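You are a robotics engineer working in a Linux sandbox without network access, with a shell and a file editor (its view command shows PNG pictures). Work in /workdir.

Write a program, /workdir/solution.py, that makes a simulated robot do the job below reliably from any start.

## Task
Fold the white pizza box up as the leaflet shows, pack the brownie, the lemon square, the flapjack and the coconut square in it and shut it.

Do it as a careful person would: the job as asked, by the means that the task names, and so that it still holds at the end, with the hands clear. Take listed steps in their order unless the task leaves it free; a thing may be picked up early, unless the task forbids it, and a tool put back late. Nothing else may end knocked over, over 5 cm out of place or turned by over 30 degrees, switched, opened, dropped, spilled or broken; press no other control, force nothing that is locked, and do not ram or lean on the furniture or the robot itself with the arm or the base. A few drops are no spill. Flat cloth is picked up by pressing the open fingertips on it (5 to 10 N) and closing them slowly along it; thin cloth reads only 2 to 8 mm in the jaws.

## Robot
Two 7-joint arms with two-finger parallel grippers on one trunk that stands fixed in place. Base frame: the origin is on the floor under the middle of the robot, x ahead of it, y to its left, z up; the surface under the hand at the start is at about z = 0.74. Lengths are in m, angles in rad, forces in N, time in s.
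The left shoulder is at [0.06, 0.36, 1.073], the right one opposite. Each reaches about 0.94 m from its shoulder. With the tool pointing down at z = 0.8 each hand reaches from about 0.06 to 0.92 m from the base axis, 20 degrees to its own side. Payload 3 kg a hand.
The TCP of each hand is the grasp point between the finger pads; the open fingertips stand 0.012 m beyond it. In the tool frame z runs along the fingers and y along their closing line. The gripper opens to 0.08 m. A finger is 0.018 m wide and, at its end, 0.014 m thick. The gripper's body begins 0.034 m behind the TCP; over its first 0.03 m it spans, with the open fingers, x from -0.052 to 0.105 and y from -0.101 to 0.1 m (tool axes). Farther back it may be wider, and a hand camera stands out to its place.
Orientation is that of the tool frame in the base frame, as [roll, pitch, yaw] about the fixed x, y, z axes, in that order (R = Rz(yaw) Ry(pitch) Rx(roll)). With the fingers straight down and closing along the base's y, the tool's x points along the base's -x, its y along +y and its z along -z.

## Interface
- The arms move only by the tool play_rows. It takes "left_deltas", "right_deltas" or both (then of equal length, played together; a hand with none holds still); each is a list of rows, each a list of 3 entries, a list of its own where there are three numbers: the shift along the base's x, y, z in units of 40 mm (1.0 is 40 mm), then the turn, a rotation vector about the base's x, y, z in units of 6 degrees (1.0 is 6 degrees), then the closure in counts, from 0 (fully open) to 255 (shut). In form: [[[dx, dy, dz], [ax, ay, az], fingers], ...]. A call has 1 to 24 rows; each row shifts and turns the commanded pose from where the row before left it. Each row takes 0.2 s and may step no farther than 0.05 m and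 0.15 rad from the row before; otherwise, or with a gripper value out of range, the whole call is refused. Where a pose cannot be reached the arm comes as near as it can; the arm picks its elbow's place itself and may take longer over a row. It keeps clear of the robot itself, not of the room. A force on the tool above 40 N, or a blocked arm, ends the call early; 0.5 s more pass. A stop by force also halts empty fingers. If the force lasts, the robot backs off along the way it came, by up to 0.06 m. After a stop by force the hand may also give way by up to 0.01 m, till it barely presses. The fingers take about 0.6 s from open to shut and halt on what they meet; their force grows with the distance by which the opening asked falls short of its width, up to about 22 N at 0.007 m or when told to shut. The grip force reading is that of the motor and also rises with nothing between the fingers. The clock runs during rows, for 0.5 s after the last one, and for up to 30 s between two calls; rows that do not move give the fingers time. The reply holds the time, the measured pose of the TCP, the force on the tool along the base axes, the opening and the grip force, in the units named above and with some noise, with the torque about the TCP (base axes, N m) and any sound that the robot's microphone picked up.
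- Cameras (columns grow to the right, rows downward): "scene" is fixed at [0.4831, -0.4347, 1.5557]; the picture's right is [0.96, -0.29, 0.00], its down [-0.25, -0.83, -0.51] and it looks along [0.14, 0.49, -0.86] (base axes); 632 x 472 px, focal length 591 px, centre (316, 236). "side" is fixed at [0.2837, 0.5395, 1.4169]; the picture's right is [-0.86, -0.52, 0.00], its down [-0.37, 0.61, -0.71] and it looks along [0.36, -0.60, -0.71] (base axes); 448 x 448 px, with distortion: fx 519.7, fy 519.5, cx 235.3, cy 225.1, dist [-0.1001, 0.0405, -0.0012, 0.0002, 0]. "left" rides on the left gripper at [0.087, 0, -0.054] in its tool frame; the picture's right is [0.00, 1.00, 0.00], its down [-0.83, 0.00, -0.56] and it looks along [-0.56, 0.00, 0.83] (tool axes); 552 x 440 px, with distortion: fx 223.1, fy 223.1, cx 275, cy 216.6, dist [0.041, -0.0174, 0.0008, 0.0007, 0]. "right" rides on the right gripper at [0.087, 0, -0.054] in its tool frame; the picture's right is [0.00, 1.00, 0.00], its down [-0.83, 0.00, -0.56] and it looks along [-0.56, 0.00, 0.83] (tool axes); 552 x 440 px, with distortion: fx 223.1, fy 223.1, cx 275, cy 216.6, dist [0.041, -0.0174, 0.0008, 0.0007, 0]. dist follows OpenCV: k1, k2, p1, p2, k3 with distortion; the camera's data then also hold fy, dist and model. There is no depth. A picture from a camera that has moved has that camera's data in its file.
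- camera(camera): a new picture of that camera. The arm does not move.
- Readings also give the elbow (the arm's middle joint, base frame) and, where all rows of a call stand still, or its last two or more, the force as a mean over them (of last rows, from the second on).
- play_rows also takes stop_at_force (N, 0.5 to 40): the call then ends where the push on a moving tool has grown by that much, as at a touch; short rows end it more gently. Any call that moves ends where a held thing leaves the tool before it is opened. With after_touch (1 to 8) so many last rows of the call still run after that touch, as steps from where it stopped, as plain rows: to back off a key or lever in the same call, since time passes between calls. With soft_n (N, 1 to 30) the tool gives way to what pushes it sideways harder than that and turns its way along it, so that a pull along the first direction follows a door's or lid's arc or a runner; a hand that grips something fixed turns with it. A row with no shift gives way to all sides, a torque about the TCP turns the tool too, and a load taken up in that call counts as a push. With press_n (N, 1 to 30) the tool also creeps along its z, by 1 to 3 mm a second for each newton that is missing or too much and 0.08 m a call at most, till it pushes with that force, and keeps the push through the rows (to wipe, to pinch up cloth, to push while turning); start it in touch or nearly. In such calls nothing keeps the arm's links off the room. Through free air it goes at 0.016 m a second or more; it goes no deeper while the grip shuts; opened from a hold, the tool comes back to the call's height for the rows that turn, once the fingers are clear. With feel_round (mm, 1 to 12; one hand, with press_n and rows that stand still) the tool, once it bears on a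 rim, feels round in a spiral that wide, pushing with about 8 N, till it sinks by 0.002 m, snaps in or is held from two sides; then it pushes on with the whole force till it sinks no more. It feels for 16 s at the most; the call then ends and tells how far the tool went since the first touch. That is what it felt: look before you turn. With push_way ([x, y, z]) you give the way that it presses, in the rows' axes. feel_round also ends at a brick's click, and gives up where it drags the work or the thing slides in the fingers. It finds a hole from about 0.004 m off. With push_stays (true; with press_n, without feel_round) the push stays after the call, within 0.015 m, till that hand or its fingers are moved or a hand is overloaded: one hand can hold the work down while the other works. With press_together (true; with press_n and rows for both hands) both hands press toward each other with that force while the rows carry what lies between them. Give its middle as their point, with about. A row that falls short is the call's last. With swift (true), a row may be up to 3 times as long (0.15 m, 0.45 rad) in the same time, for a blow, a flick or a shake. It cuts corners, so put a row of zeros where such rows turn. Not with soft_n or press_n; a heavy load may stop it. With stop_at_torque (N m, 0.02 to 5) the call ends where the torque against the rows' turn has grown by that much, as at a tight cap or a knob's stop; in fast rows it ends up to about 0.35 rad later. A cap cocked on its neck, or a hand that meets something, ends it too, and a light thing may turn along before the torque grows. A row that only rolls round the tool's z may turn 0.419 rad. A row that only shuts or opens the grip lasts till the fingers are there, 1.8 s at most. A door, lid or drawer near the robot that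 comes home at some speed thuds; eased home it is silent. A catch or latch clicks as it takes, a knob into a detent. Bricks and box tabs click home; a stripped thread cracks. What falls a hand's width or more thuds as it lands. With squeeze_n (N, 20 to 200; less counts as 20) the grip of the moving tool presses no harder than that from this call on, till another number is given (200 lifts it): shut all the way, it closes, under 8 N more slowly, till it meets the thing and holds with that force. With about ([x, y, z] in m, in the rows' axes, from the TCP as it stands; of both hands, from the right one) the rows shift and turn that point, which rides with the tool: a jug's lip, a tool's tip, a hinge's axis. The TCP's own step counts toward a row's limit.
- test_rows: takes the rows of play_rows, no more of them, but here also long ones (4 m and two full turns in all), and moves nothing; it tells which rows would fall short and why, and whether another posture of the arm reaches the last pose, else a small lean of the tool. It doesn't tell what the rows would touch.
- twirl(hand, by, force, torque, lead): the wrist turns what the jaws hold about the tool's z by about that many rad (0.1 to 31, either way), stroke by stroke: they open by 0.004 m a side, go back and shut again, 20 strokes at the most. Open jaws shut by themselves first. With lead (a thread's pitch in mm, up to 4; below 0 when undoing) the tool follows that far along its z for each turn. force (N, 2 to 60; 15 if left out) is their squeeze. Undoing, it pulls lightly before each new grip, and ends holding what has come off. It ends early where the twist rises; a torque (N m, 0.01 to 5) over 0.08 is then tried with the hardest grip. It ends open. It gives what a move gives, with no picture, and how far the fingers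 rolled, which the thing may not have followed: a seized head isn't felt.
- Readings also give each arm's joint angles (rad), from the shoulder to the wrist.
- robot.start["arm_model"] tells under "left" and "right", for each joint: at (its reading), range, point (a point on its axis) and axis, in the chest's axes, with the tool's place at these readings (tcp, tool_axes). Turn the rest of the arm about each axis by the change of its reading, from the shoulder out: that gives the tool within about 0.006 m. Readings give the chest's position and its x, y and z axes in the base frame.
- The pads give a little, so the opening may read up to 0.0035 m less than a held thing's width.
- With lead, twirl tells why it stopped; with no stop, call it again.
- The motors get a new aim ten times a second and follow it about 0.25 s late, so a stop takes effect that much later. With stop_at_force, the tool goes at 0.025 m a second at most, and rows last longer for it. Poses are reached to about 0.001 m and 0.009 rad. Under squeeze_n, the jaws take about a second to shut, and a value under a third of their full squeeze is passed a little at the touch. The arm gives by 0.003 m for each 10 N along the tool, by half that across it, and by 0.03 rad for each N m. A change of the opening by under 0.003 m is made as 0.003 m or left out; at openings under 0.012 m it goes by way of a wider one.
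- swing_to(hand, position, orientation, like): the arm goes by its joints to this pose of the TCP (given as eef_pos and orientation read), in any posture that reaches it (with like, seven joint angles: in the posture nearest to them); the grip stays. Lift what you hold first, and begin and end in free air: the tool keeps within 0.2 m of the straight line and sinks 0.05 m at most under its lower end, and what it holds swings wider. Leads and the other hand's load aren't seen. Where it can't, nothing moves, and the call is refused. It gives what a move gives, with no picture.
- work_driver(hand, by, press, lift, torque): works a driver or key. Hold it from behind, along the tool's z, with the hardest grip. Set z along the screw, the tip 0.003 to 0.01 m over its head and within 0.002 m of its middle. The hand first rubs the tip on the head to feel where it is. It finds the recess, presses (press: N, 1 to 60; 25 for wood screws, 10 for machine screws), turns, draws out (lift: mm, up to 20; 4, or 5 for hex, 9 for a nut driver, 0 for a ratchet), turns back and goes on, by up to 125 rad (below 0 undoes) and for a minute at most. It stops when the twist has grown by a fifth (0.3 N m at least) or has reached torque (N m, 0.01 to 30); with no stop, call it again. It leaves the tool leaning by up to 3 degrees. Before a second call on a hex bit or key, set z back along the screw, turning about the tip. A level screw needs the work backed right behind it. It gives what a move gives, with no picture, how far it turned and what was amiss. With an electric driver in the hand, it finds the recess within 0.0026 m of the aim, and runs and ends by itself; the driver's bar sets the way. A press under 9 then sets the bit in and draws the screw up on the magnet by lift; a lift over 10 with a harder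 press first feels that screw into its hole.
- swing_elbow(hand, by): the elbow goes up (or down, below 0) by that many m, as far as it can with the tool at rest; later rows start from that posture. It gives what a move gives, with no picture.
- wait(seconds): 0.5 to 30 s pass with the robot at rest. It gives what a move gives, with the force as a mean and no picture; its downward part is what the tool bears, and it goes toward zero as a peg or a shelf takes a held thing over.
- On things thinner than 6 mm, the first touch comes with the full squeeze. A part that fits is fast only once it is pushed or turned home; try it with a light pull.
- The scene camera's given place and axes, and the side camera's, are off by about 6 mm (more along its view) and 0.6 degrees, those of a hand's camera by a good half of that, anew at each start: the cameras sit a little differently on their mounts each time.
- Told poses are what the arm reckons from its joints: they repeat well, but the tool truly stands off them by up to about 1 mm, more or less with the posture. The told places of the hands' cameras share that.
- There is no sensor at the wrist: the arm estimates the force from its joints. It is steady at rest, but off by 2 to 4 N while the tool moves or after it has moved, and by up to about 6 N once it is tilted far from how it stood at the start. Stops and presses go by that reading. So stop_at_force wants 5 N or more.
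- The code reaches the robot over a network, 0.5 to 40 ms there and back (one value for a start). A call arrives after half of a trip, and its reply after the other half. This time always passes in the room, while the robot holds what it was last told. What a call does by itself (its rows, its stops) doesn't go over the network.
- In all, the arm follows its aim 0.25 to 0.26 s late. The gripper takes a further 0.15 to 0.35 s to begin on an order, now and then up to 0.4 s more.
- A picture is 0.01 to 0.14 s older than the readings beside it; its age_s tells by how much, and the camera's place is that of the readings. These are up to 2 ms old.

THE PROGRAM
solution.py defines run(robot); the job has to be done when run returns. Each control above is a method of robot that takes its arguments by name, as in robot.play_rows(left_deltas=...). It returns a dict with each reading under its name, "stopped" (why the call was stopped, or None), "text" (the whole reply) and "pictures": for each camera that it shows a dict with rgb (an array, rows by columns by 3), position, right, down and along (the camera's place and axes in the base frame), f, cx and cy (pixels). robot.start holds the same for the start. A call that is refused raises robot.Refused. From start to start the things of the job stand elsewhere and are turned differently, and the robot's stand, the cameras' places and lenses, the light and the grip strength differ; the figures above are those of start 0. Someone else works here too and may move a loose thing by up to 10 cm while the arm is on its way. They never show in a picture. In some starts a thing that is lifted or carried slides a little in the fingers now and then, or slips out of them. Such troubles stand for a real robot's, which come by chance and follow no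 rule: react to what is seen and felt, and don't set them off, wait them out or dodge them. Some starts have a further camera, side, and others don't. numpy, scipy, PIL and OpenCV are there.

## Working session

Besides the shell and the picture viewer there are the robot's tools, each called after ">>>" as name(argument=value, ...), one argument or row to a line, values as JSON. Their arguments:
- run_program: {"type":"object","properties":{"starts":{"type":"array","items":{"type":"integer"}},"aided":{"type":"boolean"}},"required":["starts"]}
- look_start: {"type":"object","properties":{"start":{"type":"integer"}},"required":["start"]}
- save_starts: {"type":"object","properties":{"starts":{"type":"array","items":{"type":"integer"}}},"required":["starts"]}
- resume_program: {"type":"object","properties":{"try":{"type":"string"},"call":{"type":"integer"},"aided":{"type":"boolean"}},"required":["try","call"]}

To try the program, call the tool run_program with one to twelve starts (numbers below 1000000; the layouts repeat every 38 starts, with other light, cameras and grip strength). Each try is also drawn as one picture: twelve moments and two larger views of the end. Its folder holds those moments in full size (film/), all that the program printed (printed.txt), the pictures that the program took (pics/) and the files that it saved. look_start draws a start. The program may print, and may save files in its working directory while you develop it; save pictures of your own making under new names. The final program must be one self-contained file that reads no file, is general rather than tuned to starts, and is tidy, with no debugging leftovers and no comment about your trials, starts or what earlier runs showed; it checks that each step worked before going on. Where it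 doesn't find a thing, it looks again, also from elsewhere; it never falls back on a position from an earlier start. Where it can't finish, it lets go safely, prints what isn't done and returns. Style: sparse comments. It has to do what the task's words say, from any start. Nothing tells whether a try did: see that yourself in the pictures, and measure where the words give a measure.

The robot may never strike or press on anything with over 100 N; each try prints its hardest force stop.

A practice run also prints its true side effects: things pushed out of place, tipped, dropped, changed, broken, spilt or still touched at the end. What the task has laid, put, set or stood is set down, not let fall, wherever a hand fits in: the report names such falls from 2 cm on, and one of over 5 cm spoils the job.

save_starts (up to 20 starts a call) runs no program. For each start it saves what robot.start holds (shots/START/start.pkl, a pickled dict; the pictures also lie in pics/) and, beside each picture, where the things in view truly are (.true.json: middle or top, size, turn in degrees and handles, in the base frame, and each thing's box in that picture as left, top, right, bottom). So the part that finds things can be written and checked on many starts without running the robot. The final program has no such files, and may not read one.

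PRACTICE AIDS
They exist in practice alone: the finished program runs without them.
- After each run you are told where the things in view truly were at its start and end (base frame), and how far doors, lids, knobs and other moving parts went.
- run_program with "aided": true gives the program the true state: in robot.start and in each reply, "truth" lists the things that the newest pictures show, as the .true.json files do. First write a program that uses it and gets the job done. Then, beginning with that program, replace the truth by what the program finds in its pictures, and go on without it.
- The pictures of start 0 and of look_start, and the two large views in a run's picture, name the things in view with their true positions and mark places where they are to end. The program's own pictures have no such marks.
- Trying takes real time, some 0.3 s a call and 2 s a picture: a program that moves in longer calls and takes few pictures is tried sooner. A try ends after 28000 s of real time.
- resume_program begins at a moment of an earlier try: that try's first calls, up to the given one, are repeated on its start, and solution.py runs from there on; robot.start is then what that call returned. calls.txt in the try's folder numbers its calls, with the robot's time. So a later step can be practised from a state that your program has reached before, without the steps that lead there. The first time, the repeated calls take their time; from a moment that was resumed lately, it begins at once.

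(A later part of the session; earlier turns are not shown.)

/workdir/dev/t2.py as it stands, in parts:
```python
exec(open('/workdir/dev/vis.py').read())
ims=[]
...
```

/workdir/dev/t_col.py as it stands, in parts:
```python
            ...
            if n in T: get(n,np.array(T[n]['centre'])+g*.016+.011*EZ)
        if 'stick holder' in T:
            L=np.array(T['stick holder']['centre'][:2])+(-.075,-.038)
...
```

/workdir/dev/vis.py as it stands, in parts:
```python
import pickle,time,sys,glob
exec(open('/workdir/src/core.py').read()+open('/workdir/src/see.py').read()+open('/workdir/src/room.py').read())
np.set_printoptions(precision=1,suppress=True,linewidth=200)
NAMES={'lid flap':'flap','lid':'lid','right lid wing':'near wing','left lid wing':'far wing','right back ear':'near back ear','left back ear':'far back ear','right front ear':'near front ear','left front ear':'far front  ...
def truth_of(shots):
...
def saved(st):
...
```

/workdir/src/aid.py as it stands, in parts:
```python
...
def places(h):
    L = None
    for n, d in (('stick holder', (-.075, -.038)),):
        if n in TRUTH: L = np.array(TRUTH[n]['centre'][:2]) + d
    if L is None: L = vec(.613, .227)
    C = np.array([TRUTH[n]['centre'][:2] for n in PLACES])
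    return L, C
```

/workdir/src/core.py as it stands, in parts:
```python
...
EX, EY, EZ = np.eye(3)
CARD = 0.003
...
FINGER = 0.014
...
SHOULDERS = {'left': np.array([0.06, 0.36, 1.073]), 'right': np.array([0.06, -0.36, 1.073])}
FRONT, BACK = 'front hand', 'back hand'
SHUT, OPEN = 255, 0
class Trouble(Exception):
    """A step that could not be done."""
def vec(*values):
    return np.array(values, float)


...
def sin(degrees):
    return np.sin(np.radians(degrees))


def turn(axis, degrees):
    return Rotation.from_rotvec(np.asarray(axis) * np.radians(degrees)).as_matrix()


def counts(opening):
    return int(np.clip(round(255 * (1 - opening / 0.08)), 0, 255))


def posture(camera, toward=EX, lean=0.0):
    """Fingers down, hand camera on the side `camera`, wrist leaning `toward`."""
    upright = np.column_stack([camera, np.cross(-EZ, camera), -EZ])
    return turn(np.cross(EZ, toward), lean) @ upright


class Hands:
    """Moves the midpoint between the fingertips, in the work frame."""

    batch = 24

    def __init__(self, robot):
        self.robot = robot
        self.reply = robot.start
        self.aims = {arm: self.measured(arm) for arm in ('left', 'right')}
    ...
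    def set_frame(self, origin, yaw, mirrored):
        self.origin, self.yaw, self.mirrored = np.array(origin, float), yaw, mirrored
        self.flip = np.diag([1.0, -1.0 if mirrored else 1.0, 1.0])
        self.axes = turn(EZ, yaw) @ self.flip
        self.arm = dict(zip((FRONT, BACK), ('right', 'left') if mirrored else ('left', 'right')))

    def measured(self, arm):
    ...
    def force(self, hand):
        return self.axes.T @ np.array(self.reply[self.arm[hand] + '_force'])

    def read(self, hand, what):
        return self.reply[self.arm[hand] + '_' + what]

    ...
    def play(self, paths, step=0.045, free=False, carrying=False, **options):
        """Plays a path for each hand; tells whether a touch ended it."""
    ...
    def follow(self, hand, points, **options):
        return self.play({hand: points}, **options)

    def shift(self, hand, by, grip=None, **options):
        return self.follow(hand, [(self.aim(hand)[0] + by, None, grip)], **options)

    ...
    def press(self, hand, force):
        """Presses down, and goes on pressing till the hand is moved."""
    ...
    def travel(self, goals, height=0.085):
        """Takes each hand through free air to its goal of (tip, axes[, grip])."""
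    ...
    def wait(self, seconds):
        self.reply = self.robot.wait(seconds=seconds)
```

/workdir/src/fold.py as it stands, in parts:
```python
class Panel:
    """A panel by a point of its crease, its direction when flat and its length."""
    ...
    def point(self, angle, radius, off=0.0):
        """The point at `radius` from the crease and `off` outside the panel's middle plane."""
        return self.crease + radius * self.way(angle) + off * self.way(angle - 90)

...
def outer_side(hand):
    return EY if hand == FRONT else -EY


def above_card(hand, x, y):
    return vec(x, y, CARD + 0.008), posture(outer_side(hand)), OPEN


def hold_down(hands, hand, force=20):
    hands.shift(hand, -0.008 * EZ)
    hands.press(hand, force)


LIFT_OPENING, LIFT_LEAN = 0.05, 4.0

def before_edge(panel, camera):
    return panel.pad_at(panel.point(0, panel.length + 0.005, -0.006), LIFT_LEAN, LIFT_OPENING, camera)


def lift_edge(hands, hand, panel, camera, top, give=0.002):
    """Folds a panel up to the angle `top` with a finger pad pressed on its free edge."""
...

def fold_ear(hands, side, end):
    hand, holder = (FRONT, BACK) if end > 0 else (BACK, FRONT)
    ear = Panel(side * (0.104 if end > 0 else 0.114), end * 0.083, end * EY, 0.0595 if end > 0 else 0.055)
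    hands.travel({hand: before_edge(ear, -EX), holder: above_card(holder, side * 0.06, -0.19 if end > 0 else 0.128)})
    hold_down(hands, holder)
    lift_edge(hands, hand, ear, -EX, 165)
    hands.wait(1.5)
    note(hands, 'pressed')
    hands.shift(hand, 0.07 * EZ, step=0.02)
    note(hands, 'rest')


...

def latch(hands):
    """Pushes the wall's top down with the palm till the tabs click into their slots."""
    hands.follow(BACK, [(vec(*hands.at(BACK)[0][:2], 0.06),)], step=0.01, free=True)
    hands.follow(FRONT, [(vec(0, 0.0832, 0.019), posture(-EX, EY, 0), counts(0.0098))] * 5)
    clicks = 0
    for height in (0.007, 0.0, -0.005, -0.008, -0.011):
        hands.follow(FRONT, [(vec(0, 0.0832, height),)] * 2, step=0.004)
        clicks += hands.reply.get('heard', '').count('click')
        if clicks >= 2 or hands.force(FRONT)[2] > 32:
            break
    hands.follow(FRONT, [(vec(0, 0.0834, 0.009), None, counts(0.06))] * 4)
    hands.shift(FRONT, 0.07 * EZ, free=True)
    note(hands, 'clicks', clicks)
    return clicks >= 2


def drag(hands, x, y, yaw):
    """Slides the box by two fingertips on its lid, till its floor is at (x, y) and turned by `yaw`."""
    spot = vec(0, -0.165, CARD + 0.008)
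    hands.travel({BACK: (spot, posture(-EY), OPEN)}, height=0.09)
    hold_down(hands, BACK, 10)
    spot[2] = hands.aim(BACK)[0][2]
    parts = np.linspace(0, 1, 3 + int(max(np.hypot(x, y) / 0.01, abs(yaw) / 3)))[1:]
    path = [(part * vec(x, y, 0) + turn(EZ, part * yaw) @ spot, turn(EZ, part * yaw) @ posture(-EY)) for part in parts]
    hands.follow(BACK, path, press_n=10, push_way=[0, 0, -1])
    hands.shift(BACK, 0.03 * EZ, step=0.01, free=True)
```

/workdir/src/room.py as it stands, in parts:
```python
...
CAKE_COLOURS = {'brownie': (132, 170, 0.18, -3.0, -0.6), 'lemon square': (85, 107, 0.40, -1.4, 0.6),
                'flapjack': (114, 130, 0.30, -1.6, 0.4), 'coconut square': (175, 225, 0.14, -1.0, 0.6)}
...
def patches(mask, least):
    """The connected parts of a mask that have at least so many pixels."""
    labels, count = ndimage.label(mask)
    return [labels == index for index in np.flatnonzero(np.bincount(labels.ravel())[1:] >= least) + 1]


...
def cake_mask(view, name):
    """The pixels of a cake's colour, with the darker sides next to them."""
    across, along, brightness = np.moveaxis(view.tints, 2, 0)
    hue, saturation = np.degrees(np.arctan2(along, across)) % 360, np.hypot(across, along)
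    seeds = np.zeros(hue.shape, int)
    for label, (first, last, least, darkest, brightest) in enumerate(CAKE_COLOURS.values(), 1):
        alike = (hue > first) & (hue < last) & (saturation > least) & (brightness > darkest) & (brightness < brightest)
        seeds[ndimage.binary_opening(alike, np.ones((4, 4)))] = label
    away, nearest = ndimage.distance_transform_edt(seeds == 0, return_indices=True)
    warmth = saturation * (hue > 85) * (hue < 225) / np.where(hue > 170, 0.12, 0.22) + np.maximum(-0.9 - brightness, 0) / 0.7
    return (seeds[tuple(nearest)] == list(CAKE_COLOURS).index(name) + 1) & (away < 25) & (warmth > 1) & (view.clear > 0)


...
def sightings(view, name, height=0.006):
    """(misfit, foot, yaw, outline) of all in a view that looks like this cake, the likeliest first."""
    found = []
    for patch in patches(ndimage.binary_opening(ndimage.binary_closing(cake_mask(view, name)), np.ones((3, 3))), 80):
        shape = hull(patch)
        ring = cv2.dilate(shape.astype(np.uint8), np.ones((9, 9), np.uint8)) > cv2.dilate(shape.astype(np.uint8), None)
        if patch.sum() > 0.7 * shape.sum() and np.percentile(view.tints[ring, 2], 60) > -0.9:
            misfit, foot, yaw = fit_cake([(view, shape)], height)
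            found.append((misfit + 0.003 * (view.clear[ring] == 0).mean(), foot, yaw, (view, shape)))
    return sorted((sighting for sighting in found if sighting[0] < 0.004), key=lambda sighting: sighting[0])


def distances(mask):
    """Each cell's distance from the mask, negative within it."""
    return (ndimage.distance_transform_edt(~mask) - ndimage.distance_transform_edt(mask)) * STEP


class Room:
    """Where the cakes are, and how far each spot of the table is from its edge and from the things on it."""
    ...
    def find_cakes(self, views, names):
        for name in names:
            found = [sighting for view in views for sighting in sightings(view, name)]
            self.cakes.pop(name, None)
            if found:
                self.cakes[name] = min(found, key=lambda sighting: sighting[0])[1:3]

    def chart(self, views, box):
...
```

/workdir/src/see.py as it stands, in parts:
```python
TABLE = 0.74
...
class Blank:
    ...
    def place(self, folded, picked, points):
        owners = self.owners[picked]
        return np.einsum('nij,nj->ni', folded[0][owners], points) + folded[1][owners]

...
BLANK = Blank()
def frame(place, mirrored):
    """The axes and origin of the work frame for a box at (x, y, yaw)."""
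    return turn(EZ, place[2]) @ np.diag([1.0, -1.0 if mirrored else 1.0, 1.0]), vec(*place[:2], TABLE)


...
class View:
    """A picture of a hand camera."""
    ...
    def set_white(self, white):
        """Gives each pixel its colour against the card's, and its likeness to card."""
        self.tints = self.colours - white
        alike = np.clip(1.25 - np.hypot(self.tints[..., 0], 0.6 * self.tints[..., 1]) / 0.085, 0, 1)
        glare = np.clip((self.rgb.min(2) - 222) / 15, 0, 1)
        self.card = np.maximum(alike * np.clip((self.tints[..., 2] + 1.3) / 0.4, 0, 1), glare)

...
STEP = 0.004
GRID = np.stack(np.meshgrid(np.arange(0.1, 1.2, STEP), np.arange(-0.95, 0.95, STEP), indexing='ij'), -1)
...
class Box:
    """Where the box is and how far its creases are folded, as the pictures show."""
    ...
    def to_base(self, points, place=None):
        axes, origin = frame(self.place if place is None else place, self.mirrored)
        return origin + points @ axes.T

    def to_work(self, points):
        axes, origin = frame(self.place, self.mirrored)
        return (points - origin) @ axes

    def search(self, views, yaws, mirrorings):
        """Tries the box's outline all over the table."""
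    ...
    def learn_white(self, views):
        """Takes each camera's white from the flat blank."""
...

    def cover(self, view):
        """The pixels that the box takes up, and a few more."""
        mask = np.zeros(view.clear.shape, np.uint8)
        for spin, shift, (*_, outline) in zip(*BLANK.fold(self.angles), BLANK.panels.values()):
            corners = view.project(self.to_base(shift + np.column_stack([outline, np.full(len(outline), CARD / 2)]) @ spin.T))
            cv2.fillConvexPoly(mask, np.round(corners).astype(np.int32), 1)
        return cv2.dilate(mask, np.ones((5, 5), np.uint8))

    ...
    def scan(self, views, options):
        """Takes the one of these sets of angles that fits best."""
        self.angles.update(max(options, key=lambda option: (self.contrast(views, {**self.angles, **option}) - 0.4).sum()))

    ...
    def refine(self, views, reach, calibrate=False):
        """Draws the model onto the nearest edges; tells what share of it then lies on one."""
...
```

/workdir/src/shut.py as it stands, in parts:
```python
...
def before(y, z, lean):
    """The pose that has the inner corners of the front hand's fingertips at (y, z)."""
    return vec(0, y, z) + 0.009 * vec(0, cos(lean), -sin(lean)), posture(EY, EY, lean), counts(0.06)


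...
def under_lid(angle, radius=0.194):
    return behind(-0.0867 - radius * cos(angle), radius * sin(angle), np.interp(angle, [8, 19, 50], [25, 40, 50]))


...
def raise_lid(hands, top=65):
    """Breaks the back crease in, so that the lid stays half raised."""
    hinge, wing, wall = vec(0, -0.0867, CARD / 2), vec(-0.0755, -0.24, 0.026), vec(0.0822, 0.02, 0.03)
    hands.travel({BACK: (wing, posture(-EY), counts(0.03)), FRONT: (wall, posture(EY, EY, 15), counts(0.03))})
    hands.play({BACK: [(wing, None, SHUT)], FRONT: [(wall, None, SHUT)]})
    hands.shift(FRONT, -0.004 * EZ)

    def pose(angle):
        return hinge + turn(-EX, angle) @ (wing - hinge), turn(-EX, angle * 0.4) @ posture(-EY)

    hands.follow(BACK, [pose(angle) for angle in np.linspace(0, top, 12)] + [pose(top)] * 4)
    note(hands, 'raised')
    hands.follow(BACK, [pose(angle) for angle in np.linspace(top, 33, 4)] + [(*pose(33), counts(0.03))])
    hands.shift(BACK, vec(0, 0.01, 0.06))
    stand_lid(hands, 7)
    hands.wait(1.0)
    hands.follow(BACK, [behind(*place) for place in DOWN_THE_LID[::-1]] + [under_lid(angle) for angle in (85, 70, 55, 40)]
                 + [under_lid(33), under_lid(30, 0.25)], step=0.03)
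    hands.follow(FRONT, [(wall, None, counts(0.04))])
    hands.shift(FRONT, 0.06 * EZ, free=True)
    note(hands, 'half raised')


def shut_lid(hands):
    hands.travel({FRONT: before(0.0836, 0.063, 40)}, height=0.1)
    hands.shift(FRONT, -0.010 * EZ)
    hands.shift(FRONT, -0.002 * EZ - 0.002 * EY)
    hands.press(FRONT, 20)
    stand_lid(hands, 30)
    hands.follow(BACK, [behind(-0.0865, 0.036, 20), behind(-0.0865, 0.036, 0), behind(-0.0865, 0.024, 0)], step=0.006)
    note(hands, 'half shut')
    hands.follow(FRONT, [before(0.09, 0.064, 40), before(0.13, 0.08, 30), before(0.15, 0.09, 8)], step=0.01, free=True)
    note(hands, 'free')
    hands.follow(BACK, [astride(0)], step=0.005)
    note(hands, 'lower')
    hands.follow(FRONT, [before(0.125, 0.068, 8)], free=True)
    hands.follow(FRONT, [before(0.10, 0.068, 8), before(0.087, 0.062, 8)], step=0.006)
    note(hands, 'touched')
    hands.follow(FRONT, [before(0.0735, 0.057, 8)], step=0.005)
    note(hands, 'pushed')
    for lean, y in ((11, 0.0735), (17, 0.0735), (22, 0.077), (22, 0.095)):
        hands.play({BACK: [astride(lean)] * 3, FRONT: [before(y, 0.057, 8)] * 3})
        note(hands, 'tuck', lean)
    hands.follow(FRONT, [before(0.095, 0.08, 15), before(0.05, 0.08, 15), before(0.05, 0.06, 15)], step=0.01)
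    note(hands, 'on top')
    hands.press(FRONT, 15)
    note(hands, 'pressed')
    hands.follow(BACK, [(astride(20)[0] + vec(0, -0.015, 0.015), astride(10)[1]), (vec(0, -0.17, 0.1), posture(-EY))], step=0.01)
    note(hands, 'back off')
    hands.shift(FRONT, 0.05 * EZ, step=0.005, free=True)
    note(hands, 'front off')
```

```bash
cd /workdir; cp -r src src_ctx5; python3 - <<'EOF'
s=open('src/room.py').read()
s=s.replace('''    return (seeds[tuple(nearest)] == list(CAKE_COLOURS).index(name) + 1) & (away < 25) & (warmth > 1) & (view.clear > 0)
''','''    mask = (seeds[tuple(nearest)] == list(CAKE_COLOURS).index(name) + 1) & (away < 25) & (warmth > 1)
    mask = ndimage.binary_opening(ndimage.binary_closing(mask), np.ones((3, 3)))
    # Blur makes a dark thing look smaller.
    return (ndimage.binary_dilation(mask, np.ones((3, 3))) if name == 'brownie' else mask) & (view.clear > 0)
''').replace("patches(ndimage.binary_opening(ndimage.binary_closing(cake_mask(view, name)), np.ones((3, 3))), 80)","patches(cake_mask(view, name), 80)")
s=s.replace("found = [sighting for view in views for sighting in sightings(view, name)]","found = [sighting for view in views for sighting in sightings(view, name) if sighting[0] < 0.002]")
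open('src/room.py','w').write(s)

s=open('src/fold.py').read()
a=s.index('def fold_ear(')
s=s[:a]+'''def ear_panel(side, end):
    return Panel(side * (0.104 if end > 0 else 0.114), end * 0.083, end * EY, 0.0595 if end > 0 else 0.055)


def ear_poses(side, end, compact=False):
    """Where the hand that lifts an ear and the one that holds the blank begin."""
    hand, holder = (FRONT, BACK) if end > 0 else (BACK, FRONT)
    spot = (-side * 0.05, 0.06) if compact else (side * 0.045, -0.19 if end > 0 else 0.128)
    return {hand: before_edge(ear_panel(side, end), -EX), holder: above_card(holder, *spot)}


def fold_ear(hands, side, end, compact=False):
    hand, holder = poses = ear_poses(side, end, compact)
    hands.travel(poses)
    hold_down(hands, holder, 28 if compact else 22)
    lift_edge(hands, hand, ear_panel(side, end), -EX, 165)
    hands.wait(1.5)
    note(hands, 'pressed')
    hands.shift(hand, 0.07 * EZ, step=0.02)


def side_pose(hand, side, angle, gap=0.0):
    """The pose that has a fingertip on the cut-off corner of an ear whose side stands at `angle`."""
    wall = Panel(side * 0.0817, 0.083 * outer_side(hand)[1], side * EX, 0.0463)
    shoulder, reach, grip, ahead = (0.040, -FINGER, SHUT, 0.006) if hand == FRONT else (0.035, 0.04, OPEN, 0.001)
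    corner = wall.point(angle, wall.length - 0.003, -shoulder - 0.006) + gap * wall.way(angle + 27)
    if angle > 63:
        corner[2] = wall.point(angle, wall.length, -shoulder)[2]
    if not gap:
        corner -= np.interp(angle, [0, 40, 63, 90], [0.001, 0.003, 0.005, 0.006]) * EZ
        corner -= np.interp(angle, [50, 90], [0, ahead]) * wall.out
    return corner - reach * wall.out, posture(outer_side(hand)), grip


def push_side(hands, hand, side, force, first=0):
    """Stands a side up, and keeps pressing on its ear."""
    hands.travel({hand: side_pose(hand, side, first, 0.007)}, height=0.09)
    hands.follow(hand, [side_pose(hand, side, angle) for angle in (*range(first, 72, 8), 72, 77, 81, 85, 88, 90)])
    if hands.force(hand)[2] < 3:
        raise Trouble('a side did not come up')
    hands.press(hand, force)


def raise_sides(hands):
    hands.travel({BACK: above_card(BACK, 0.0, -0.15), FRONT: (vec(0.14, 0.083, 0.09), posture(EY), SHUT)})
    hold_down(hands, BACK, 28)
    push_side(hands, FRONT, 1, 14)
    hands.wait(1.5)
    push_side(hands, FRONT, -1, 16)
    push_side(hands, BACK, 1, 28, 40)
    note(hands, 'sides')


def roll_pose(wall, fold, lean, opening, gap=0.0):
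    """The pose that has the back of the inner finger on the outside of the inner wall."""
    front = Panel(0.0, 0.0867, EY, 0.048)
    hinge = front.point(wall, 0.048) + 0.0066 * front.way(wall + fold / 2)
    slope = wall + fold
    edge = hinge + 0.0452 * front.way(slope) + CARD / 2 * front.way(slope - 90)
    corner = edge - 0.011 * front.way(max(slope, 90 - lean)) + gap * EY
    return corner + (FINGER + opening / 2) * front.way(-lean), posture(-EX, EY, lean), counts(opening)


INNER_WALL = Panel(0.0, 0.1395, EY, 0.047)
ROLL_START = roll_pose(0, 22, 5, 0, 0.008)


def roll_front(hands, started):
    """Raises the front wall and rolls the inner wall over the ears, while the back hand holds the sides up."""
    if not started:
        hands.travel({FRONT: before_edge(INNER_WALL, -EX)}, height=0.09)
        lift_edge(hands, FRONT, INNER_WALL, -EX, 70)
        hands.shift(FRONT, 0.04 * EY + 0.015 * EZ)
        note(hands, 'inner lifted')
    hands.travel({FRONT: ROLL_START}, height=0.1 if started else 0.06)
    hands.follow(FRONT, [roll_pose(*step, 0) for step in ((0, 24, 5), (3, 32, 8), (10, 42, 12), (20, 52, 16), (30, 58, 20))]
                 + [roll_pose(30, 58, 20, opening) for opening in (0.012, 0.012, 0.024, 0.024, 0.035, 0.035)])
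    note(hands, 'half rolled')
    path = [roll_pose(wall, fold, 22, 0.035) for wall, fold in ((40, 62), (50, 65), (60, 68), (70, 70), (80, 73), (90, 76))]
    path += [(vec(0, y, z), posture(-EX, EY, lean)) for y, z, lean in
             ((0.074, 0.049, 22), (0.074, 0.042, 18), (0.073, 0.035, 14), (0.072, 0.027, 12), (0.072, 0.019, 12))]
    hands.follow(FRONT, path)
    note(hands, 'rolled')
    for opening, lean in ((0.026, 9), (0.017, 5), (0.008, 2)):
        hands.follow(FRONT, [(vec(0, 0.0882 - max(opening, 0.0096) / 2, 0.019), posture(-EX, EY, lean), counts(opening))] * 3)
    note(hands, 'closed')


'''+s[s.index('def latch('):s.index('def drag(')].rstrip()+'\n'
open('src/fold.py','w').write(s)

open('src/lid.py','w').write('''

RIMS = {'near wing': Panel(-0.077, -0.24, -EX, 0.04), 'far wing': Panel(0.077, -0.24, EX, 0.04),
        'flap': Panel(0.0, -0.2976, -EY, 0.04)}


def bend_poses(name):
    """Where the hand that holds a wing or the flap down and the one that takes a side wall begin."""
    panel, wing = RIMS[name], name != 'flap'
    foot = 0.0145 if wing else 0.0093
    stand = panel.crease + (0.023 - foot) * panel.out + (0.0095 + foot * sin(15)) * EZ
    return {BACK: (stand, posture(-EY, panel.out, 15), SHUT if wing else counts(0.05)),
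            FRONT: (vec(0.0822 if name == 'near wing' else -0.0822, -0.035, 0.028), posture(EY), counts(0.03))}


def bend_rim(hands, name, top=38):
    """Starts the fold of a wing or the flap: it is held flat while the box is swung up about its crease."""
    panel, wing, poses = RIMS[name], name != 'flap', bend_poses(name)
    hands.travel(poses, height=0.09)
    hold_down(hands, BACK, 26)
    grip = poses[FRONT][0]
    take_card(hands, {FRONT: poses[FRONT]})
    pivot = panel.crease + (0.006 * panel.out - CARD / 2 * EZ if wing else 0)
    axis = np.cross(EZ, panel.out)

    def pose(angle):
        return pivot + turn(axis, angle) @ (grip - pivot), turn(axis, angle if wing else angle / 2) @ posture(EY)

    try:
        hands.follow(FRONT, [pose(angle) for angle in np.linspace(0, top, 11)])
        hands.wait(1.0)
        note(hands, 'bent')
        hands.follow(FRONT, [pose(angle) for angle in np.linspace(top, 18, 4)])
    finally:
        hands.shift(BACK, 0.04 * EZ, step=0.01)
        hands.follow(FRONT, [pose(angle) for angle in (13, 8, 4, 1, 0)] + [(grip, None, counts(0.04))])


def rim_pose(name, angle, gap=0.0):
    """The pose that has a finger behind the free edge of a wing or the flap at `angle`."""
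    panel, wing = RIMS[name], name != 'flap'
    aside, lean = turn(EX, 8 if wing else 0), np.interp(angle, [20, 50, 100, 160], [8, 15, 15, 5])
    corner = panel.point(angle, panel.length, CARD / 2) - 0.008 * panel.way(max(angle, 90 - lean)) - 0.026 * wing * EY
    corner += (gap - np.interp(angle, [90, 130], [0.003, 0])) * panel.out - np.interp(angle, [100, 160], [0, 0.004]) * EZ
    corner[2] = max(corner[2], 0.002 + 0.018 * sin(lean))
    return (corner + (-0.037 if wing else 0.009) * aside @ panel.way(-lean), aside @ posture(-EY, panel.out, lean),
            counts(0.074 if wing else 0.05))


def fold_rim(hands, name, top):
    """Folds a started wing or flap over, while the other hand holds the lid flat."""
    holder = vec(0, -0.168, 0.014), posture(EY, EY, 15), counts(0.056)
    hands.travel({BACK: rim_pose(name, 17, 0.014), FRONT: holder}, height=0.09)
    hold_down(hands, FRONT, 26)
    hands.follow(BACK, [rim_pose(name, 17, 0.005), rim_pose(name, 17), rim_pose(name, 21, -0.001)]
                 + [rim_pose(name, angle) for angle in np.linspace(27, top, int(top / 10))])
    hands.wait(1.5)
    note(hands, 'pressed')
    hands.follow(BACK, [rim_pose(name, angle, 0.003) for angle in np.linspace(top, top * 0.45, 4)[1:]]
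                 + [(rim_pose(name, top * 0.4, 0.003)[0] + 0.05 * EZ,)])
    hands.follow(FRONT, [holder], step=0.01)
''')
s=open('src/fold.py').read()
s=s.replace('''LIFT_OPENING, LIFT_LEAN''','''def take_card(hands, poses):
    hands.play({hand: [(tip, axes, SHUT)] for hand, (tip, axes, *_) in poses.items()})
    note(hands, 'card', [hands.read(hand, 'opening') for hand in poses])


LIFT_OPENING, LIFT_LEAN''',1)
open('src/fold.py','w').write(s)

s=open('src/shut.py').read()
s=s.replace("vec(0.0822, 0.02, 0.03)","vec(0.0822, 0.02, 0.032)")
s=s.replace("    hands.play({BACK: [(wing, None, SHUT)], FRONT: [(wall, None, SHUT)]})\n","    take_card(hands, {BACK: (wing, None), FRONT: (wall, None)})\n")
s=s.replace('''    hands.follow(FRONT, [before(0.095, 0.08, 15), before(0.05, 0.08, 15), before(0.05, 0.06, 15)], step=0.01)
    note(hands, 'on top')
    hands.press(FRONT, 15)
''','''    hands.follow(FRONT, [before(0.095, 0.08, 15), before(0.05, 0.08, 15), before(0.05, 0.06, 15)], step=0.01)
    note(hands, 'on top')
    hands.follow(FRONT, [before(0.05, 0.0505, 15)] * 2, step=0.004)
''')
open('src/shut.py','w').write(s)

open('src/plan.py','w').write('''

BODY = np.array([(x, y, -0.046) for x in (-0.03, 0.03) for y in (-0.1, -0.05, 0.05, 0.1)]
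                + [(x, y, z) for x, z in ((-0.052, -0.058), (0.07, -0.054), (0.105, -0.054), (0.117, -0.073))
                   for y in (-0.04, 0, 0.04)])


def hand_points(tip, axes, grip=OPEN):
    half = 0.04 * (1 - grip / 255)
    fingers = [(x, side * (half + out), z) for x in (-0.009, 0.009) for side in (-1, 1)
               for out, z in ((0, 0), (FINGER, 0), (0.026, -0.025))]
    return tip + np.vstack([fingers, BODY]) @ axes.T


def spare_reach(arm, tips, way):
    """How much farther the arm could stretch with its fingers pointing along `way`."""
    wrists = tips - 0.222 * way - SHOULDERS[arm]
    along = wrists @ way
    return 0.715 - np.hypot(along, np.linalg.norm(wrists - along[..., None] * way, axis=-1) - 0.088)


class Stage:
    """What a part of the job needs: room for the hands' outermost poses, and table under the spots that bear on it."""

    def __init__(self, poses, spots):
        self.poses, self.spots = poses, np.array([(x, y, 0) for x, y in spots])
        points = np.vstack([hand_points(*pose) for _, pose in poses])
        self.low, self.high = points[points[:, 2] < 0.038], points[points[:, 2] < 0.14]

    def margins(self, room, box, spots, yaw):
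        """The least margin that is left with the box at each of these spots."""
        axes = frame((0, 0, yaw), box.mirrored)[0]

        def least(field, points):
            cells = np.round((spots[:, None] + (points @ axes.T)[:, :2] - GRID[0, 0]) / STEP).astype(int)
            return field[tuple(np.moveaxis(np.clip(cells, 0, np.array(field.shape) - 1), 2, 0))].min(1)

        origins = np.column_stack([spots, np.full(len(spots), TABLE)])
        reaches = [spare_reach(arm_of(hand, box.mirrored), origins + axes @ tip, axes @ posture[:, 2]) - 0.007
                   for hand, (tip, posture, *_) in self.poses]
        return np.min([least(room.to_any, np.vstack([self.low, box.outline()])) - 0.004, least(room.to_tall, self.high) - 0.004,
                       least(room.to_edge, self.spots), *reaches], 0)


def best_place(room, box, stage, following):
    """Where the box should lie for a stage, and the margin there."""
    spots = GRID[85:170:1, 140:305:2].reshape(-1, 2)
    best = -np.inf, None, None
    for yaw in range(-12, 13, 4):
        margins = np.minimum(stage.margins(room, box, spots, yaw), 0.02)
        likely = margins > margins.max() - 0.008
        scores = margins[likely] - 0.00015 * abs(yaw) - 0.015 * np.linalg.norm(spots[likely] - box.place[:2], axis=1)
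        if following:
            scores += 0.1 * np.clip(following.margins(room, box, spots[likely], yaw), -0.03, 0.014)
        index = scores.argmax()
        best = max(best, (scores[index], margins[likely][index], vec(*spots[likely][index], yaw)), key=lambda entry: entry[0])
    return best[2], best[1]


def way_to(room, box, goal, handle):
    """The places by which the box is slid to its goal, bent round what stands in the way."""
    def way(bend, hurry):
        parts = np.linspace(0, 1, 4 + int(max(np.linalg.norm(goal[:2] - box.place[:2]) / 0.012, abs(goal[2] - box.place[2]) / 2.5)))
        return [box.place + (goal - box.place) * vec(part, part, part ** hurry) + 4 * part * (1 - part) * vec(*bend, 0)
                for part in parts[1:]]

    def score(option):
        margins = [handle.margins(room, box, place[None, :2], place[2])[0] for place in way(*option)]
        return np.mean(np.minimum(np.array(margins) - 0.008, 0) ** 3) * 1e5 - 0.01 * np.hypot(*option[0]) - 1e-4 * (option[1] != 1)

    return way(*max((((x, y), hurry) for x in (0, -0.015, -0.03, -0.05) for y in (0, -0.02, 0.02) for hurry in (1, 0.5, 2)), key=score))


def slide(hands, box, way, handle):
    """Takes the box by an ear or a wall and slides it through these places."""
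    hand, (tip, axes, grip) = handle.poses[0]
    hands.travel({hand: (tip, axes, grip)}, height=0.1)
    take_card(hands, {hand: (tip, axes)})
    turns = [hands.axes.T @ frame(place, box.mirrored)[0] for place in way]
    path = [(box.to_work(box.to_base(tip, place)), spin @ axes) for place, spin in zip(way, turns)]
    hands.follow(hand, path + [(*path[-1], grip)])
    box.place = way[-1]


FLOOR_SPOTS = [(x, y) for x in (-0.085, 0.085) for y in (-0.09, 0.09)]
EAR_HANDLE = Stage([(BACK, (vec(-0.104, -0.083, 0.03), posture(-EX), counts(0.04)))], [(0.0, -0.07)])
WALL_HANDLE = Stage([(FRONT, (vec(-0.0822, -0.02, 0.03), posture(EY), counts(0.03)))], [(0.0, -0.07)])
TRAY = Stage([item for side in (-1, 1) for end in (-1, 1) for item in ear_poses(side, end).items()]
             + [(FRONT, side_pose(FRONT, side, 0, 0.007)) for side in (-1, 1)]
             + [(FRONT, before_edge(INNER_WALL, -EX)), (FRONT, ROLL_START)],
             FLOOR_SPOTS + [(-0.095, -0.19), (-0.095, 0.128), (0, 0.2)])
NEAR_RIM = Stage([item for name in ('near wing', 'flap') for item in bend_poses(name).items()],
                 [(-0.105, -0.25), (-0.08, -0.09), (-0.08, 0.09), (-0.04, -0.325)])
FAR_RIM = Stage([*bend_poses('far wing').items(), *[(BACK, rim_pose(name, 17, 0.014)) for name in RIMS]],
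                [(-0.05, -0.18), (-0.05, 0.09), (-0.05, -0.3)])
PACKING = Stage([(BACK, under_lid(7, 0.245)), (FRONT, before(0.0836, 0.053, 40)), (FRONT, before(0.15, 0.09, 8)),
                 (FRONT, (vec(0.11, 0.02, 0.028), posture(EY, EY, 15), counts(0.04)))], FLOOR_SPOTS + [(-0.06, -0.3)])
''')
s=open('src/core.py').read()
s=s.replace('''        self.arm = dict(zip((FRONT, BACK), ('right', 'left') if mirrored else ('left', 'right')))
''','''        self.arm = {hand: arm_of(hand, mirrored) for hand in (FRONT, BACK)}
''').replace('''class Hands:''','''def arm_of(hand, mirrored):
    return 'left' if (hand == FRONT) != mirrored else 'right'


class Hands:''')
open('src/core.py','w').write(s)
s=open('src/see.py').read()
s=s.replace('''    def cover(self, view):''','''    def outline(self):
        """Points on the edges that lie low, in the work frame."""
        points = BLANK.place(BLANK.fold(self.angles), slice(None), BLANK.points)
        return points[(points[:, 2] < 0.035) & (BLANK.rim | (np.abs(points[:, 0]) > 0.08))][::2]

    def cover(self, view):''')
open('src/see.py','w').write(s)
EOF
cat > src/job.py <<'EOF'


EARS = {'near back ear': (-1, -1), 'far back ear': (1, -1), 'near front ear': (-1, 1), 'far front ear': (1, 1)}
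LATCHED = {'near side': 90, 'far side': 90, 'front': 90, 'top': 80, 'inner': 100, 'near front ear': 90, 'far front ear': 90}
LOOKOUTS = {FRONT: (vec(-0.02, 0.09, 0.17), posture(-EX), OPEN), BACK: (vec(-0.02, -0.19, 0.17), posture(-EX), OPEN)}
ENDWAYS = {FRONT: (vec(0, 0.10, 0.17), posture(EY), OPEN), BACK: (vec(0, -0.21, 0.17), posture(-EY), OPEN)}


class Job:
    def __init__(self, robot):
        self.robot, self.hands, self.box, self.room = robot, Hands(robot), Box(), Room()
        self.unpacked = list(CAKE_COLOURS)

    def view(self, hand):
        arm = self.hands.arm[hand]
        view = View(self.robot.camera(camera=arm)['pictures'][arm], arm, self.box.mounts[arm], self.hands.read(hand, 'opening'))
        if arm in self.box.whites:
            view.set_white(self.box.whites[arm])
        return view

    def views_from(self, poses):
        self.hands.travel(poses, height=0.17)
        return [self.view(hand) for hand in poses]

    def aloft(self, hand):
        """A pose high over the table and out of the other hand's way."""
        tcp = SHOULDERS[self.hands.arm[hand]] * vec(0, 0.8, 0) + vec(0.60, 0, TABLE + 0.36)
        return (*self.hands.to_work(tcp, posture(-EX, EX, 4)), OPEN)

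    def survey(self):
        return self.views_from({hand: self.aloft(hand) for hand in (FRONT, BACK)})

    def adopt(self):
        self.hands.set_frame(self.box.to_base(np.zeros(3)), self.box.place[2], self.box.mirrored)

    def find_blank(self):
        """Finds the flat box, and with it the cameras' true places on the hands."""
        self.adopt()
        views = self.survey()
        self.box.search(views, range(-90, 90, 3), (False, True))
        self.box.learn_white(views)
        self.box.refine(views, 8)
        self.adopt()
        views += self.views_from(ENDWAYS) + self.views_from(LOOKOUTS)
        self.box.learn_white(views)
        share = [self.box.refine(views, reach, True) for reach in (14, 6, 3)][-1]
        self.adopt()
        note(self.hands, 'blank', share)
        return share > 0.6

    def look(self, *loose):
        """Measures where the box lies, and the angles of the `loose` panels."""
        views = self.views_from(LOOKOUTS)
        self.box.refine(views, 12)
        for name in loose:
            self.box.scan(views, [{name: angle} for angle in range(0, 130, 3)])
        share = [self.box.refine(views, reach) for reach in (6, 3)][-1]
        self.adopt()
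        return share

    def make_room(self, stage, following, handle):
        """Slides the box to where the stage can be done, unless it lies there."""
        views = self.survey()
        self.room.find_cakes(views, self.unpacked)
        self.room.chart(views, self.box)
        goal, margin = best_place(self.room, self.box, stage, following)
        present = stage.margins(self.room, self.box, self.box.place[None, :2], self.box.place[2])[0]
        note(self.hands, 'room', self.box.place * vec(1e3, 1e3, 1), goal * vec(1e3, 1e3, 1), vec(present, margin) * 1000, list(self.room.cakes))
        if present < min(margin - 0.004, 0.012) or abs(self.box.place[2]) > 16:
            slide(self.hands, self.box, way_to(self.room, self.box, goal, handle), handle)
            self.adopt()
            self.look()

    def fold_ear(self, name, compact=False):
        fold_ear(self.hands, *EARS[name], compact)
        self.box.angles[name] = 92
        self.look(name)

    def make_tray(self):
        raise_sides(self.hands)
        roll_front(self.hands, False)
        latched = latch(self.hands)
        self.box.angles.update(LATCHED)
        self.look()
        if not latched:
            raise Trouble('no click')

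    def bend_rim(self, name):
        bend_rim(self.hands, name)
        self.box.angles[name] = 17
        self.look(name)

    def fold_rim(self, name):
        fold_rim(self.hands, name, 108 if name == 'flap' else 165)
        self.box.angles[name] = 60 if name == 'flap' else 93
        self.look(name)

    def fold(self):
        self.find_blank()
        self.fold_ear('near back ear', True)
        self.make_room(TRAY, NEAR_RIM, EAR_HANDLE)
        for name in list(EARS)[1:]:
            self.fold_ear(name)
        self.make_tray()
        self.make_room(NEAR_RIM, FAR_RIM, WALL_HANDLE)
        self.bend_rim('near wing')
        self.bend_rim('flap')
        self.make_room(FAR_RIM, PACKING, WALL_HANDLE)
        self.bend_rim('far wing')
        for name in ('flap', 'near wing', 'far wing'):
            self.fold_rim(name)
        self.make_room(PACKING, None, WALL_HANDLE)
EOF
cat > dev/vis_head.py <<'EOF'
import pickle,time,sys,glob
def note(*a): pass
exec(''.join(open('/workdir/src/%s.py'%f).read() for f in 'core see room fold lid shut plan'.split()))
EOF
python3 - <<'EOF'
v=open('/workdir/dev/vis.py').read().split('\n')
open('/workdir/dev/vis.py','w').write(open('/workdir/dev/vis_head.py').read()+'\n'.join(v[2:]))
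EOF
cat > dev/t3.py <<'EOF'
exec(open('/workdir/dev/vis.py').read())
def synthetic(T,box):
    L=np.array(T['stick holder']['centre'][:2])+(-.075,-.038) if 'stick holder' in T else vec(.613,.227)
    X,Y=GRID[...,0],GRID[...,1]
    table=(X>L[0]-.123)&(X<1.15)
    C=np.array([T[n]['centre'][:2] for n in CAKE_COLOURS]); c=C.mean(0); u=(C[0]-C[3])/np.linalg.norm(C[0]-C[3])
    low=(np.abs((GRID-c)@u)<.165)&(np.abs((GRID-c)@vec(-u[1],u[0]))<.035)
    tall=((X>L[0]-.028)&(X<L[0]+.18)&(Y>L[1]-.022))|((X>c[0]+.06)&(np.abs(Y-c[1])<.2))
    r=Room(); r.to_edge,r.to_any,r.to_tall=-distances(table),distances(low|tall),distances(tall)
    return r,L
for st in range(38):
    box,V,T=saved(st)
    if not all(n in T for n in CAKE_COLOURS): print(st,'no truth'); continue
    r,L=synthetic(T,box); out=[]; t=time.time()
    first=Stage(list(ear_poses(-1,-1,True).items()),[(0.01,.06)]).margins(r,box,box.place[None,:2],box.place[2])[0]
    out.append('%s first %d'%(np.round(box.place*[1e3,1e3,1]).astype(int),first*1e3))
    box.angles['near back ear']=92
    for k,(stage,nxt) in enumerate(((TRAY,NEAR_RIM),(NEAR_RIM,FAR_RIM),(FAR_RIM,PACKING),(PACKING,None))):
        g,m=best_place(r,box,stage,nxt); p=stage.margins(r,box,box.place[None,:2],box.place[2])[0]
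        if p<min(m-.004,.012) or abs(box.place[2])>16:
            H=WALL_HANDLE if k else EAR_HANDLE
            w=way_to(r,box,g,H); box.place=g; out.append('%s %d w%d'%(np.round(g*[1e3,1e3,1]).astype(int),m*1e3,1e3*min(H.margins(r,box,q[None,:2],q[2])[0] for q in w)))
        else: out.append('stay %d'%(p*1e3))
        box.angles.update({'near side': 90, 'far side': 90, 'front': 90, 'top': 80, 'inner': 100, 'near front ear': 90, 'far front ear': 90,'far back ear':90})
        if k==2: box.angles.update({'near wing':90,'far wing':90,'flap':60})
    print(st,' | '.join(out).replace('  ',' ').replace('  ',' '))
print(time.time()-t)
EOF
python3 dev/t3.py
```

```text
0 [602 75 -11] first 12 | [596 -30 0] 20 w16 | stay 40 | stay 68 | stay 24
1 [644 6 6] first 4 | [ 612 -118 8] 12 w12 | [600 -62 4] 20 w62 | stay 16 | [600 -94 0] 20 w112
2 [686 15 12] first 0 | [644 -14 0] 8 w12 | [644 10 4] 20 w69 | stay 24 | stay 16
3 [ 629 -181 -8] first -5 | [ 612 -118 8] 12 w12 | [612 -38 0] 20 w39 | [ 588 -102 0] 20 w64 | stay 16
4 [633 98 -32] first 8 | [624 -30 0] 20 w16 | stay 17 | [608 -46 0] 20 w74 | stay 36
5 [642 -58 3] first 8 | [ 612 -118 8] 12 w12 | [612 -38 0] 20 w81 | stay 68 | [612 -94 0] 20 w83
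6 [642 -22 13] first -8 | [ 612 -118 8] 12 w8 | [596 -62 4] 20 w69 | [596 -86 0] 20 w84 | stay 16
7 [578 56 5] first 32 | [576 -30 0] 20 w32 | stay 36 | stay 82 | stay 32
8 [665 30 -10] first -28 | [ 612 -118 8] 12 w-12 | [612 -38 0] 20 w67 | stay 36 | [612 -94 0] 20 w104
9 [ 596 -155 -23] first -8 | [ 556 -126 0] 20 w8 | stay 12 | stay 65 | stay 36
10 [618 69 7] first -64 | [ 612 -118 8] 12 w-52 | [612 -38 0] 20 w102 | stay 76 | [612 -94 0] 20 w120
11 [609 -23 2] first -12 | [ 584 -150 0] 20 w8 | stay 16 | [ 540 -190 0] 20 w60 | stay 24
12 [670 44 -6] first -40 | [ 612 -118 8] 12 w-24 | [600 -62 4] 20 w51 | [600 -86 0] 20 w64 | stay 16
13 [615 84 -3] first -72 | [ 612 -118 8] 12 w-60 | [612 -38 0] 20 w59 | stay 59 | [600 -94 0] 20 w72
14 [621 -19 -12] first -24 | [ 592 -118 0] 8 w8 | [612 -38 0] 20 w55 | stay 55 | [612 -94 0] 20 w55
15 [570 30 -26] first 20 | [568 -30 0] 20 w24 | stay 28 | stay 68 | stay 46
16 [615 62 -13] first -52 | [ 592 -118 0] 8 w-36 | [612 -38 0] 20 w52 | stay 52 | [588 -86 0] 16 w52
17 [642 58 7] first -56 | [ 612 -118 8] 12 w-40 | [612 -38 0] 20 w48 | [588 -86 0] 20 w76 | stay 16
18 [549 34 4] first 51 | [556 -30 0] 20 w42 | stay 16 | stay 61 | stay 36
19 [627 -68 -23] first 16 | [612 -78 4] 20 w20 | [612 -38 0] 20 w78 | stay 32 | stay 20
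20 [645 -42 -16] first 12 | [ 612 -118 8] 12 w16 | [612 -38 0] 20 w102 | stay 76 | [612 -94 0] 20 w120
21 [559 -15 -3] first 28 | [ 580 -102 0] -12 w8 | [596 10 0] 4 w4 | [ 576 -190 0] 20 w8 | stay 0
22 [662 76 0] first 16 | [640 26 0] 20 w20 | stay 32 | stay 39 | stay 24
23 [576 27 -21] first -20 | [ 592 -118 0] 8 w4 | [612 -38 0] 20 w52 | stay 52 | [588 -86 0] 16 w52
24 [593 -75 -10] first 8 | [ 556 -126 0] 20 w16 | stay 12 | stay 57 | stay 36
25 [617 -68 13] first 12 | [ 612 -118 8] 12 w16 | [612 -38 0] 20 w58 | stay 16 | [604 -94 0] 20 w60
26 [586 -96 -8] first 24 | [580 -94 0] 20 w28 | stay 15 | stay 83 | stay 24
27 [604 -5 -12] first 4 | [ 592 -118 0] 8 w8 | [612 -38 0] 20 w49 | stay 49 | [592 -86 0] 16 w55
28 [600 -16 -6] first -28 | [ 580 -158 0] 20 w-12 | stay 16 | [ 536 -198 0] 20 w60 | stay 16
29 [607 27 -1] first -20 | [ 592 -118 0] 8 w0 | [612 -38 0] 20 w49 | stay 49 | [592 -94 0] 19 w60
30 [598 -30 7] first 8 | [576 -30 0] 20 w16 | stay 36 | stay 64 | stay 28
31 [619 76 -22] first 16 | [620 -30 0] 20 w20 | stay 20 | stay 79 | stay 36
32 [585 -38 -17] first 12 | [584 -38 0] 20 w16 | stay 44 | stay 92 | stay 32
33 [603 -66 -5] first 16 | [ 592 -118 0] 8 w20 | [612 -38 0] 20 w64 | stay 64 | [596 -94 0] 20 w64
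34 [574 95 -3] first 26 | [564 74 0] 20 w31 | stay 24 | stay 80 | stay 36
35 [567 127 -11] first -96 | [ 592 -118 0] 8 w-84 | [612 -38 0] 20 w52 | stay 52 | [612 -94 0] 20 w52
36 [598 -18 2] first -8 | [560 -30 0] 20 w8 | stay 20 | stay 64 | stay 24
37 [556 6 8] first 48 | [556 -30 0] 20 w52 | stay 16 | stay 68 | stay 36
3.590632677078247
```

```bash
cd /workdir; cat > dev/t4.py <<'EOF'
exec(open('/workdir/dev/vis.py').read())
import collections
c=collections.Counter()
for st in range(38):
    box,V,T=saved(st)
    c.update(n for n in T if 'box' not in n)
    if st in (1,10,35): print(st,{n:t['centre'] for n,t in T.items() if 'blue' in n or 'holder' in n or 'stand' in n})
print(c)
EOF
python3 dev/t4.py
```

```text
1 {'blue lolly stick': [0.613, 0.227, 0.797]}
10 {'blue lolly stick': [0.613, 0.377, 0.797]}
35 {'blue lolly stick': [0.563, 0.427, 0.797]}
Counter({'brownie': 38, 'lemon square': 38, 'flapjack': 38, 'coconut square': 38, 'blue lolly stick': 37, 'purple lolly stick': 36, 'orange lolly stick': 32, 'yellow lolly stick': 26, 'green lolly stick': 23, 'stick holder': 19, 'red lolly stick': 13})
```

```bash
cd /workdir; sed -i "s|L=np.array(T\['stick holder'\].*|L=np.array(T['blue lolly stick']['centre'][:2]) if 'blue lolly stick' in T else vec(.613,.227)|" dev/t3.py; python3 dev/t3.py | tr -d '[]' | sed 's/  */ /g'
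```

```text
0 602 75 -11 first 12 | 596 -30 0 20 w16 | stay 40 | stay 68 | stay 24
1 644 6 6 first 4 | 612 -118 8 12 w12 | 600 -62 4 20 w62 | stay 16 | 600 -94 0 20 w112
2 686 15 12 first 0 | 644 -14 0 8 w12 | 644 10 4 20 w69 | stay 24 | stay 16
3 629 -181 -8 first -5 | 612 -118 8 12 w12 | 612 -38 0 20 w39 | 588 -102 0 20 w64 | stay 16
4 633 98 -32 first 8 | 624 -30 0 20 w16 | stay 17 | 608 -46 0 20 w74 | stay 36
5 642 -58 3 first 8 | 616 -46 0 20 w12 | stay 15 | stay 76 | stay 24
6 642 -22 13 first -8 | 624 -30 0 20 w16 | stay 17 | 596 -30 0 20 w72 | stay 24
7 578 56 5 first 32 | 576 -30 0 20 w32 | stay 36 | stay 82 | stay 32
8 665 30 -10 first 0 | 624 -30 0 20 w8 | stay 17 | stay 28 | stay 36
9 596 -155 -23 first -8 | 556 -126 0 20 w8 | stay 12 | stay 65 | stay 36
10 618 69 7 first 52 | 616 26 0 20 w55 | stay 24 | stay 64 | stay 44
11 609 -23 2 first -20 | 584 -158 0 20 w0 | stay 16 | 540 -198 0 20 w60 | stay 24
12 670 44 -6 first 0 | 612 -78 4 20 w8 | 600 -62 4 20 w52 | 600 -62 0 20 w64 | stay 28
13 615 84 -3 first 16 | 596 -30 0 20 w16 | stay 40 | stay 68 | stay 24
14 621 -19 -12 first -24 | 584 -22 0 20 w8 | stay 44 | stay 83 | stay 20
15 570 30 -26 first 20 | 568 -30 0 20 w24 | stay 28 | stay 68 | stay 46
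16 615 62 -13 first -12 | 584 26 0 20 w8 | stay 44 | stay 44 | stay 24
17 642 58 7 first 0 | 612 -78 4 20 w12 | 612 -38 0 20 w56 | 588 -38 0 20 w76 | stay 16
18 549 34 4 first 51 | 556 -30 0 20 w42 | stay 16 | stay 61 | stay 36
19 627 -68 -23 first 16 | 612 -78 4 20 w20 | 612 -38 0 20 w78 | stay 32 | stay 20
20 645 -42 -16 first 12 | 624 -30 0 20 w16 | stay 17 | stay 75 | stay 44
21 559 -15 -3 first 25 | 552 -126 0 20 w36 | stay 12 | 552 -182 0 20 w39 | stay 24
22 662 76 0 first 16 | 640 26 0 20 w20 | stay 32 | stay 39 | stay 24
23 576 27 -21 first 8 | 576 26 0 20 w12 | stay 36 | stay 52 | stay 28
24 593 -75 -10 first 8 | 556 -126 0 20 w16 | stay 12 | stay 57 | stay 36
25 617 -68 13 first 12 | 612 -118 8 12 w16 | 612 -38 0 20 w58 | stay 16 | 604 -94 0 20 w60
26 586 -96 -8 first 24 | 580 -94 0 20 w28 | stay 15 | stay 83 | stay 24
27 604 -5 -12 first 4 | 584 -30 0 20 w8 | stay 44 | stay 67 | stay 24
28 600 -16 -6 first -28 | 580 -158 0 20 w-12 | stay 16 | 536 -198 0 20 w60 | stay 16
29 607 27 -1 first 20 | 588 26 0 20 w24 | stay 48 | stay 16 | stay 25
30 598 -30 7 first 8 | 576 -30 0 20 w16 | stay 36 | stay 64 | stay 28
31 619 76 -22 first 16 | 620 -30 0 20 w20 | stay 20 | stay 79 | stay 36
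32 585 -38 -17 first 12 | 584 -38 0 20 w16 | stay 44 | stay 92 | stay 32
33 603 -66 -5 first 16 | 588 -70 0 20 w20 | stay 23 | stay 88 | stay 28
34 574 95 -3 first 26 | 564 74 0 20 w31 | stay 24 | stay 80 | stay 36
35 567 127 -11 first 39 | 568 74 0 20 w44 | stay 28 | stay 84 | stay 39
36 598 -18 2 first -8 | 560 -30 0 20 w8 | stay 20 | stay 64 | stay 24
37 556 6 8 first 48 | 556 -30 0 20 w52 | stay 16 | stay 68 | stay 36
4.196764707565308
```

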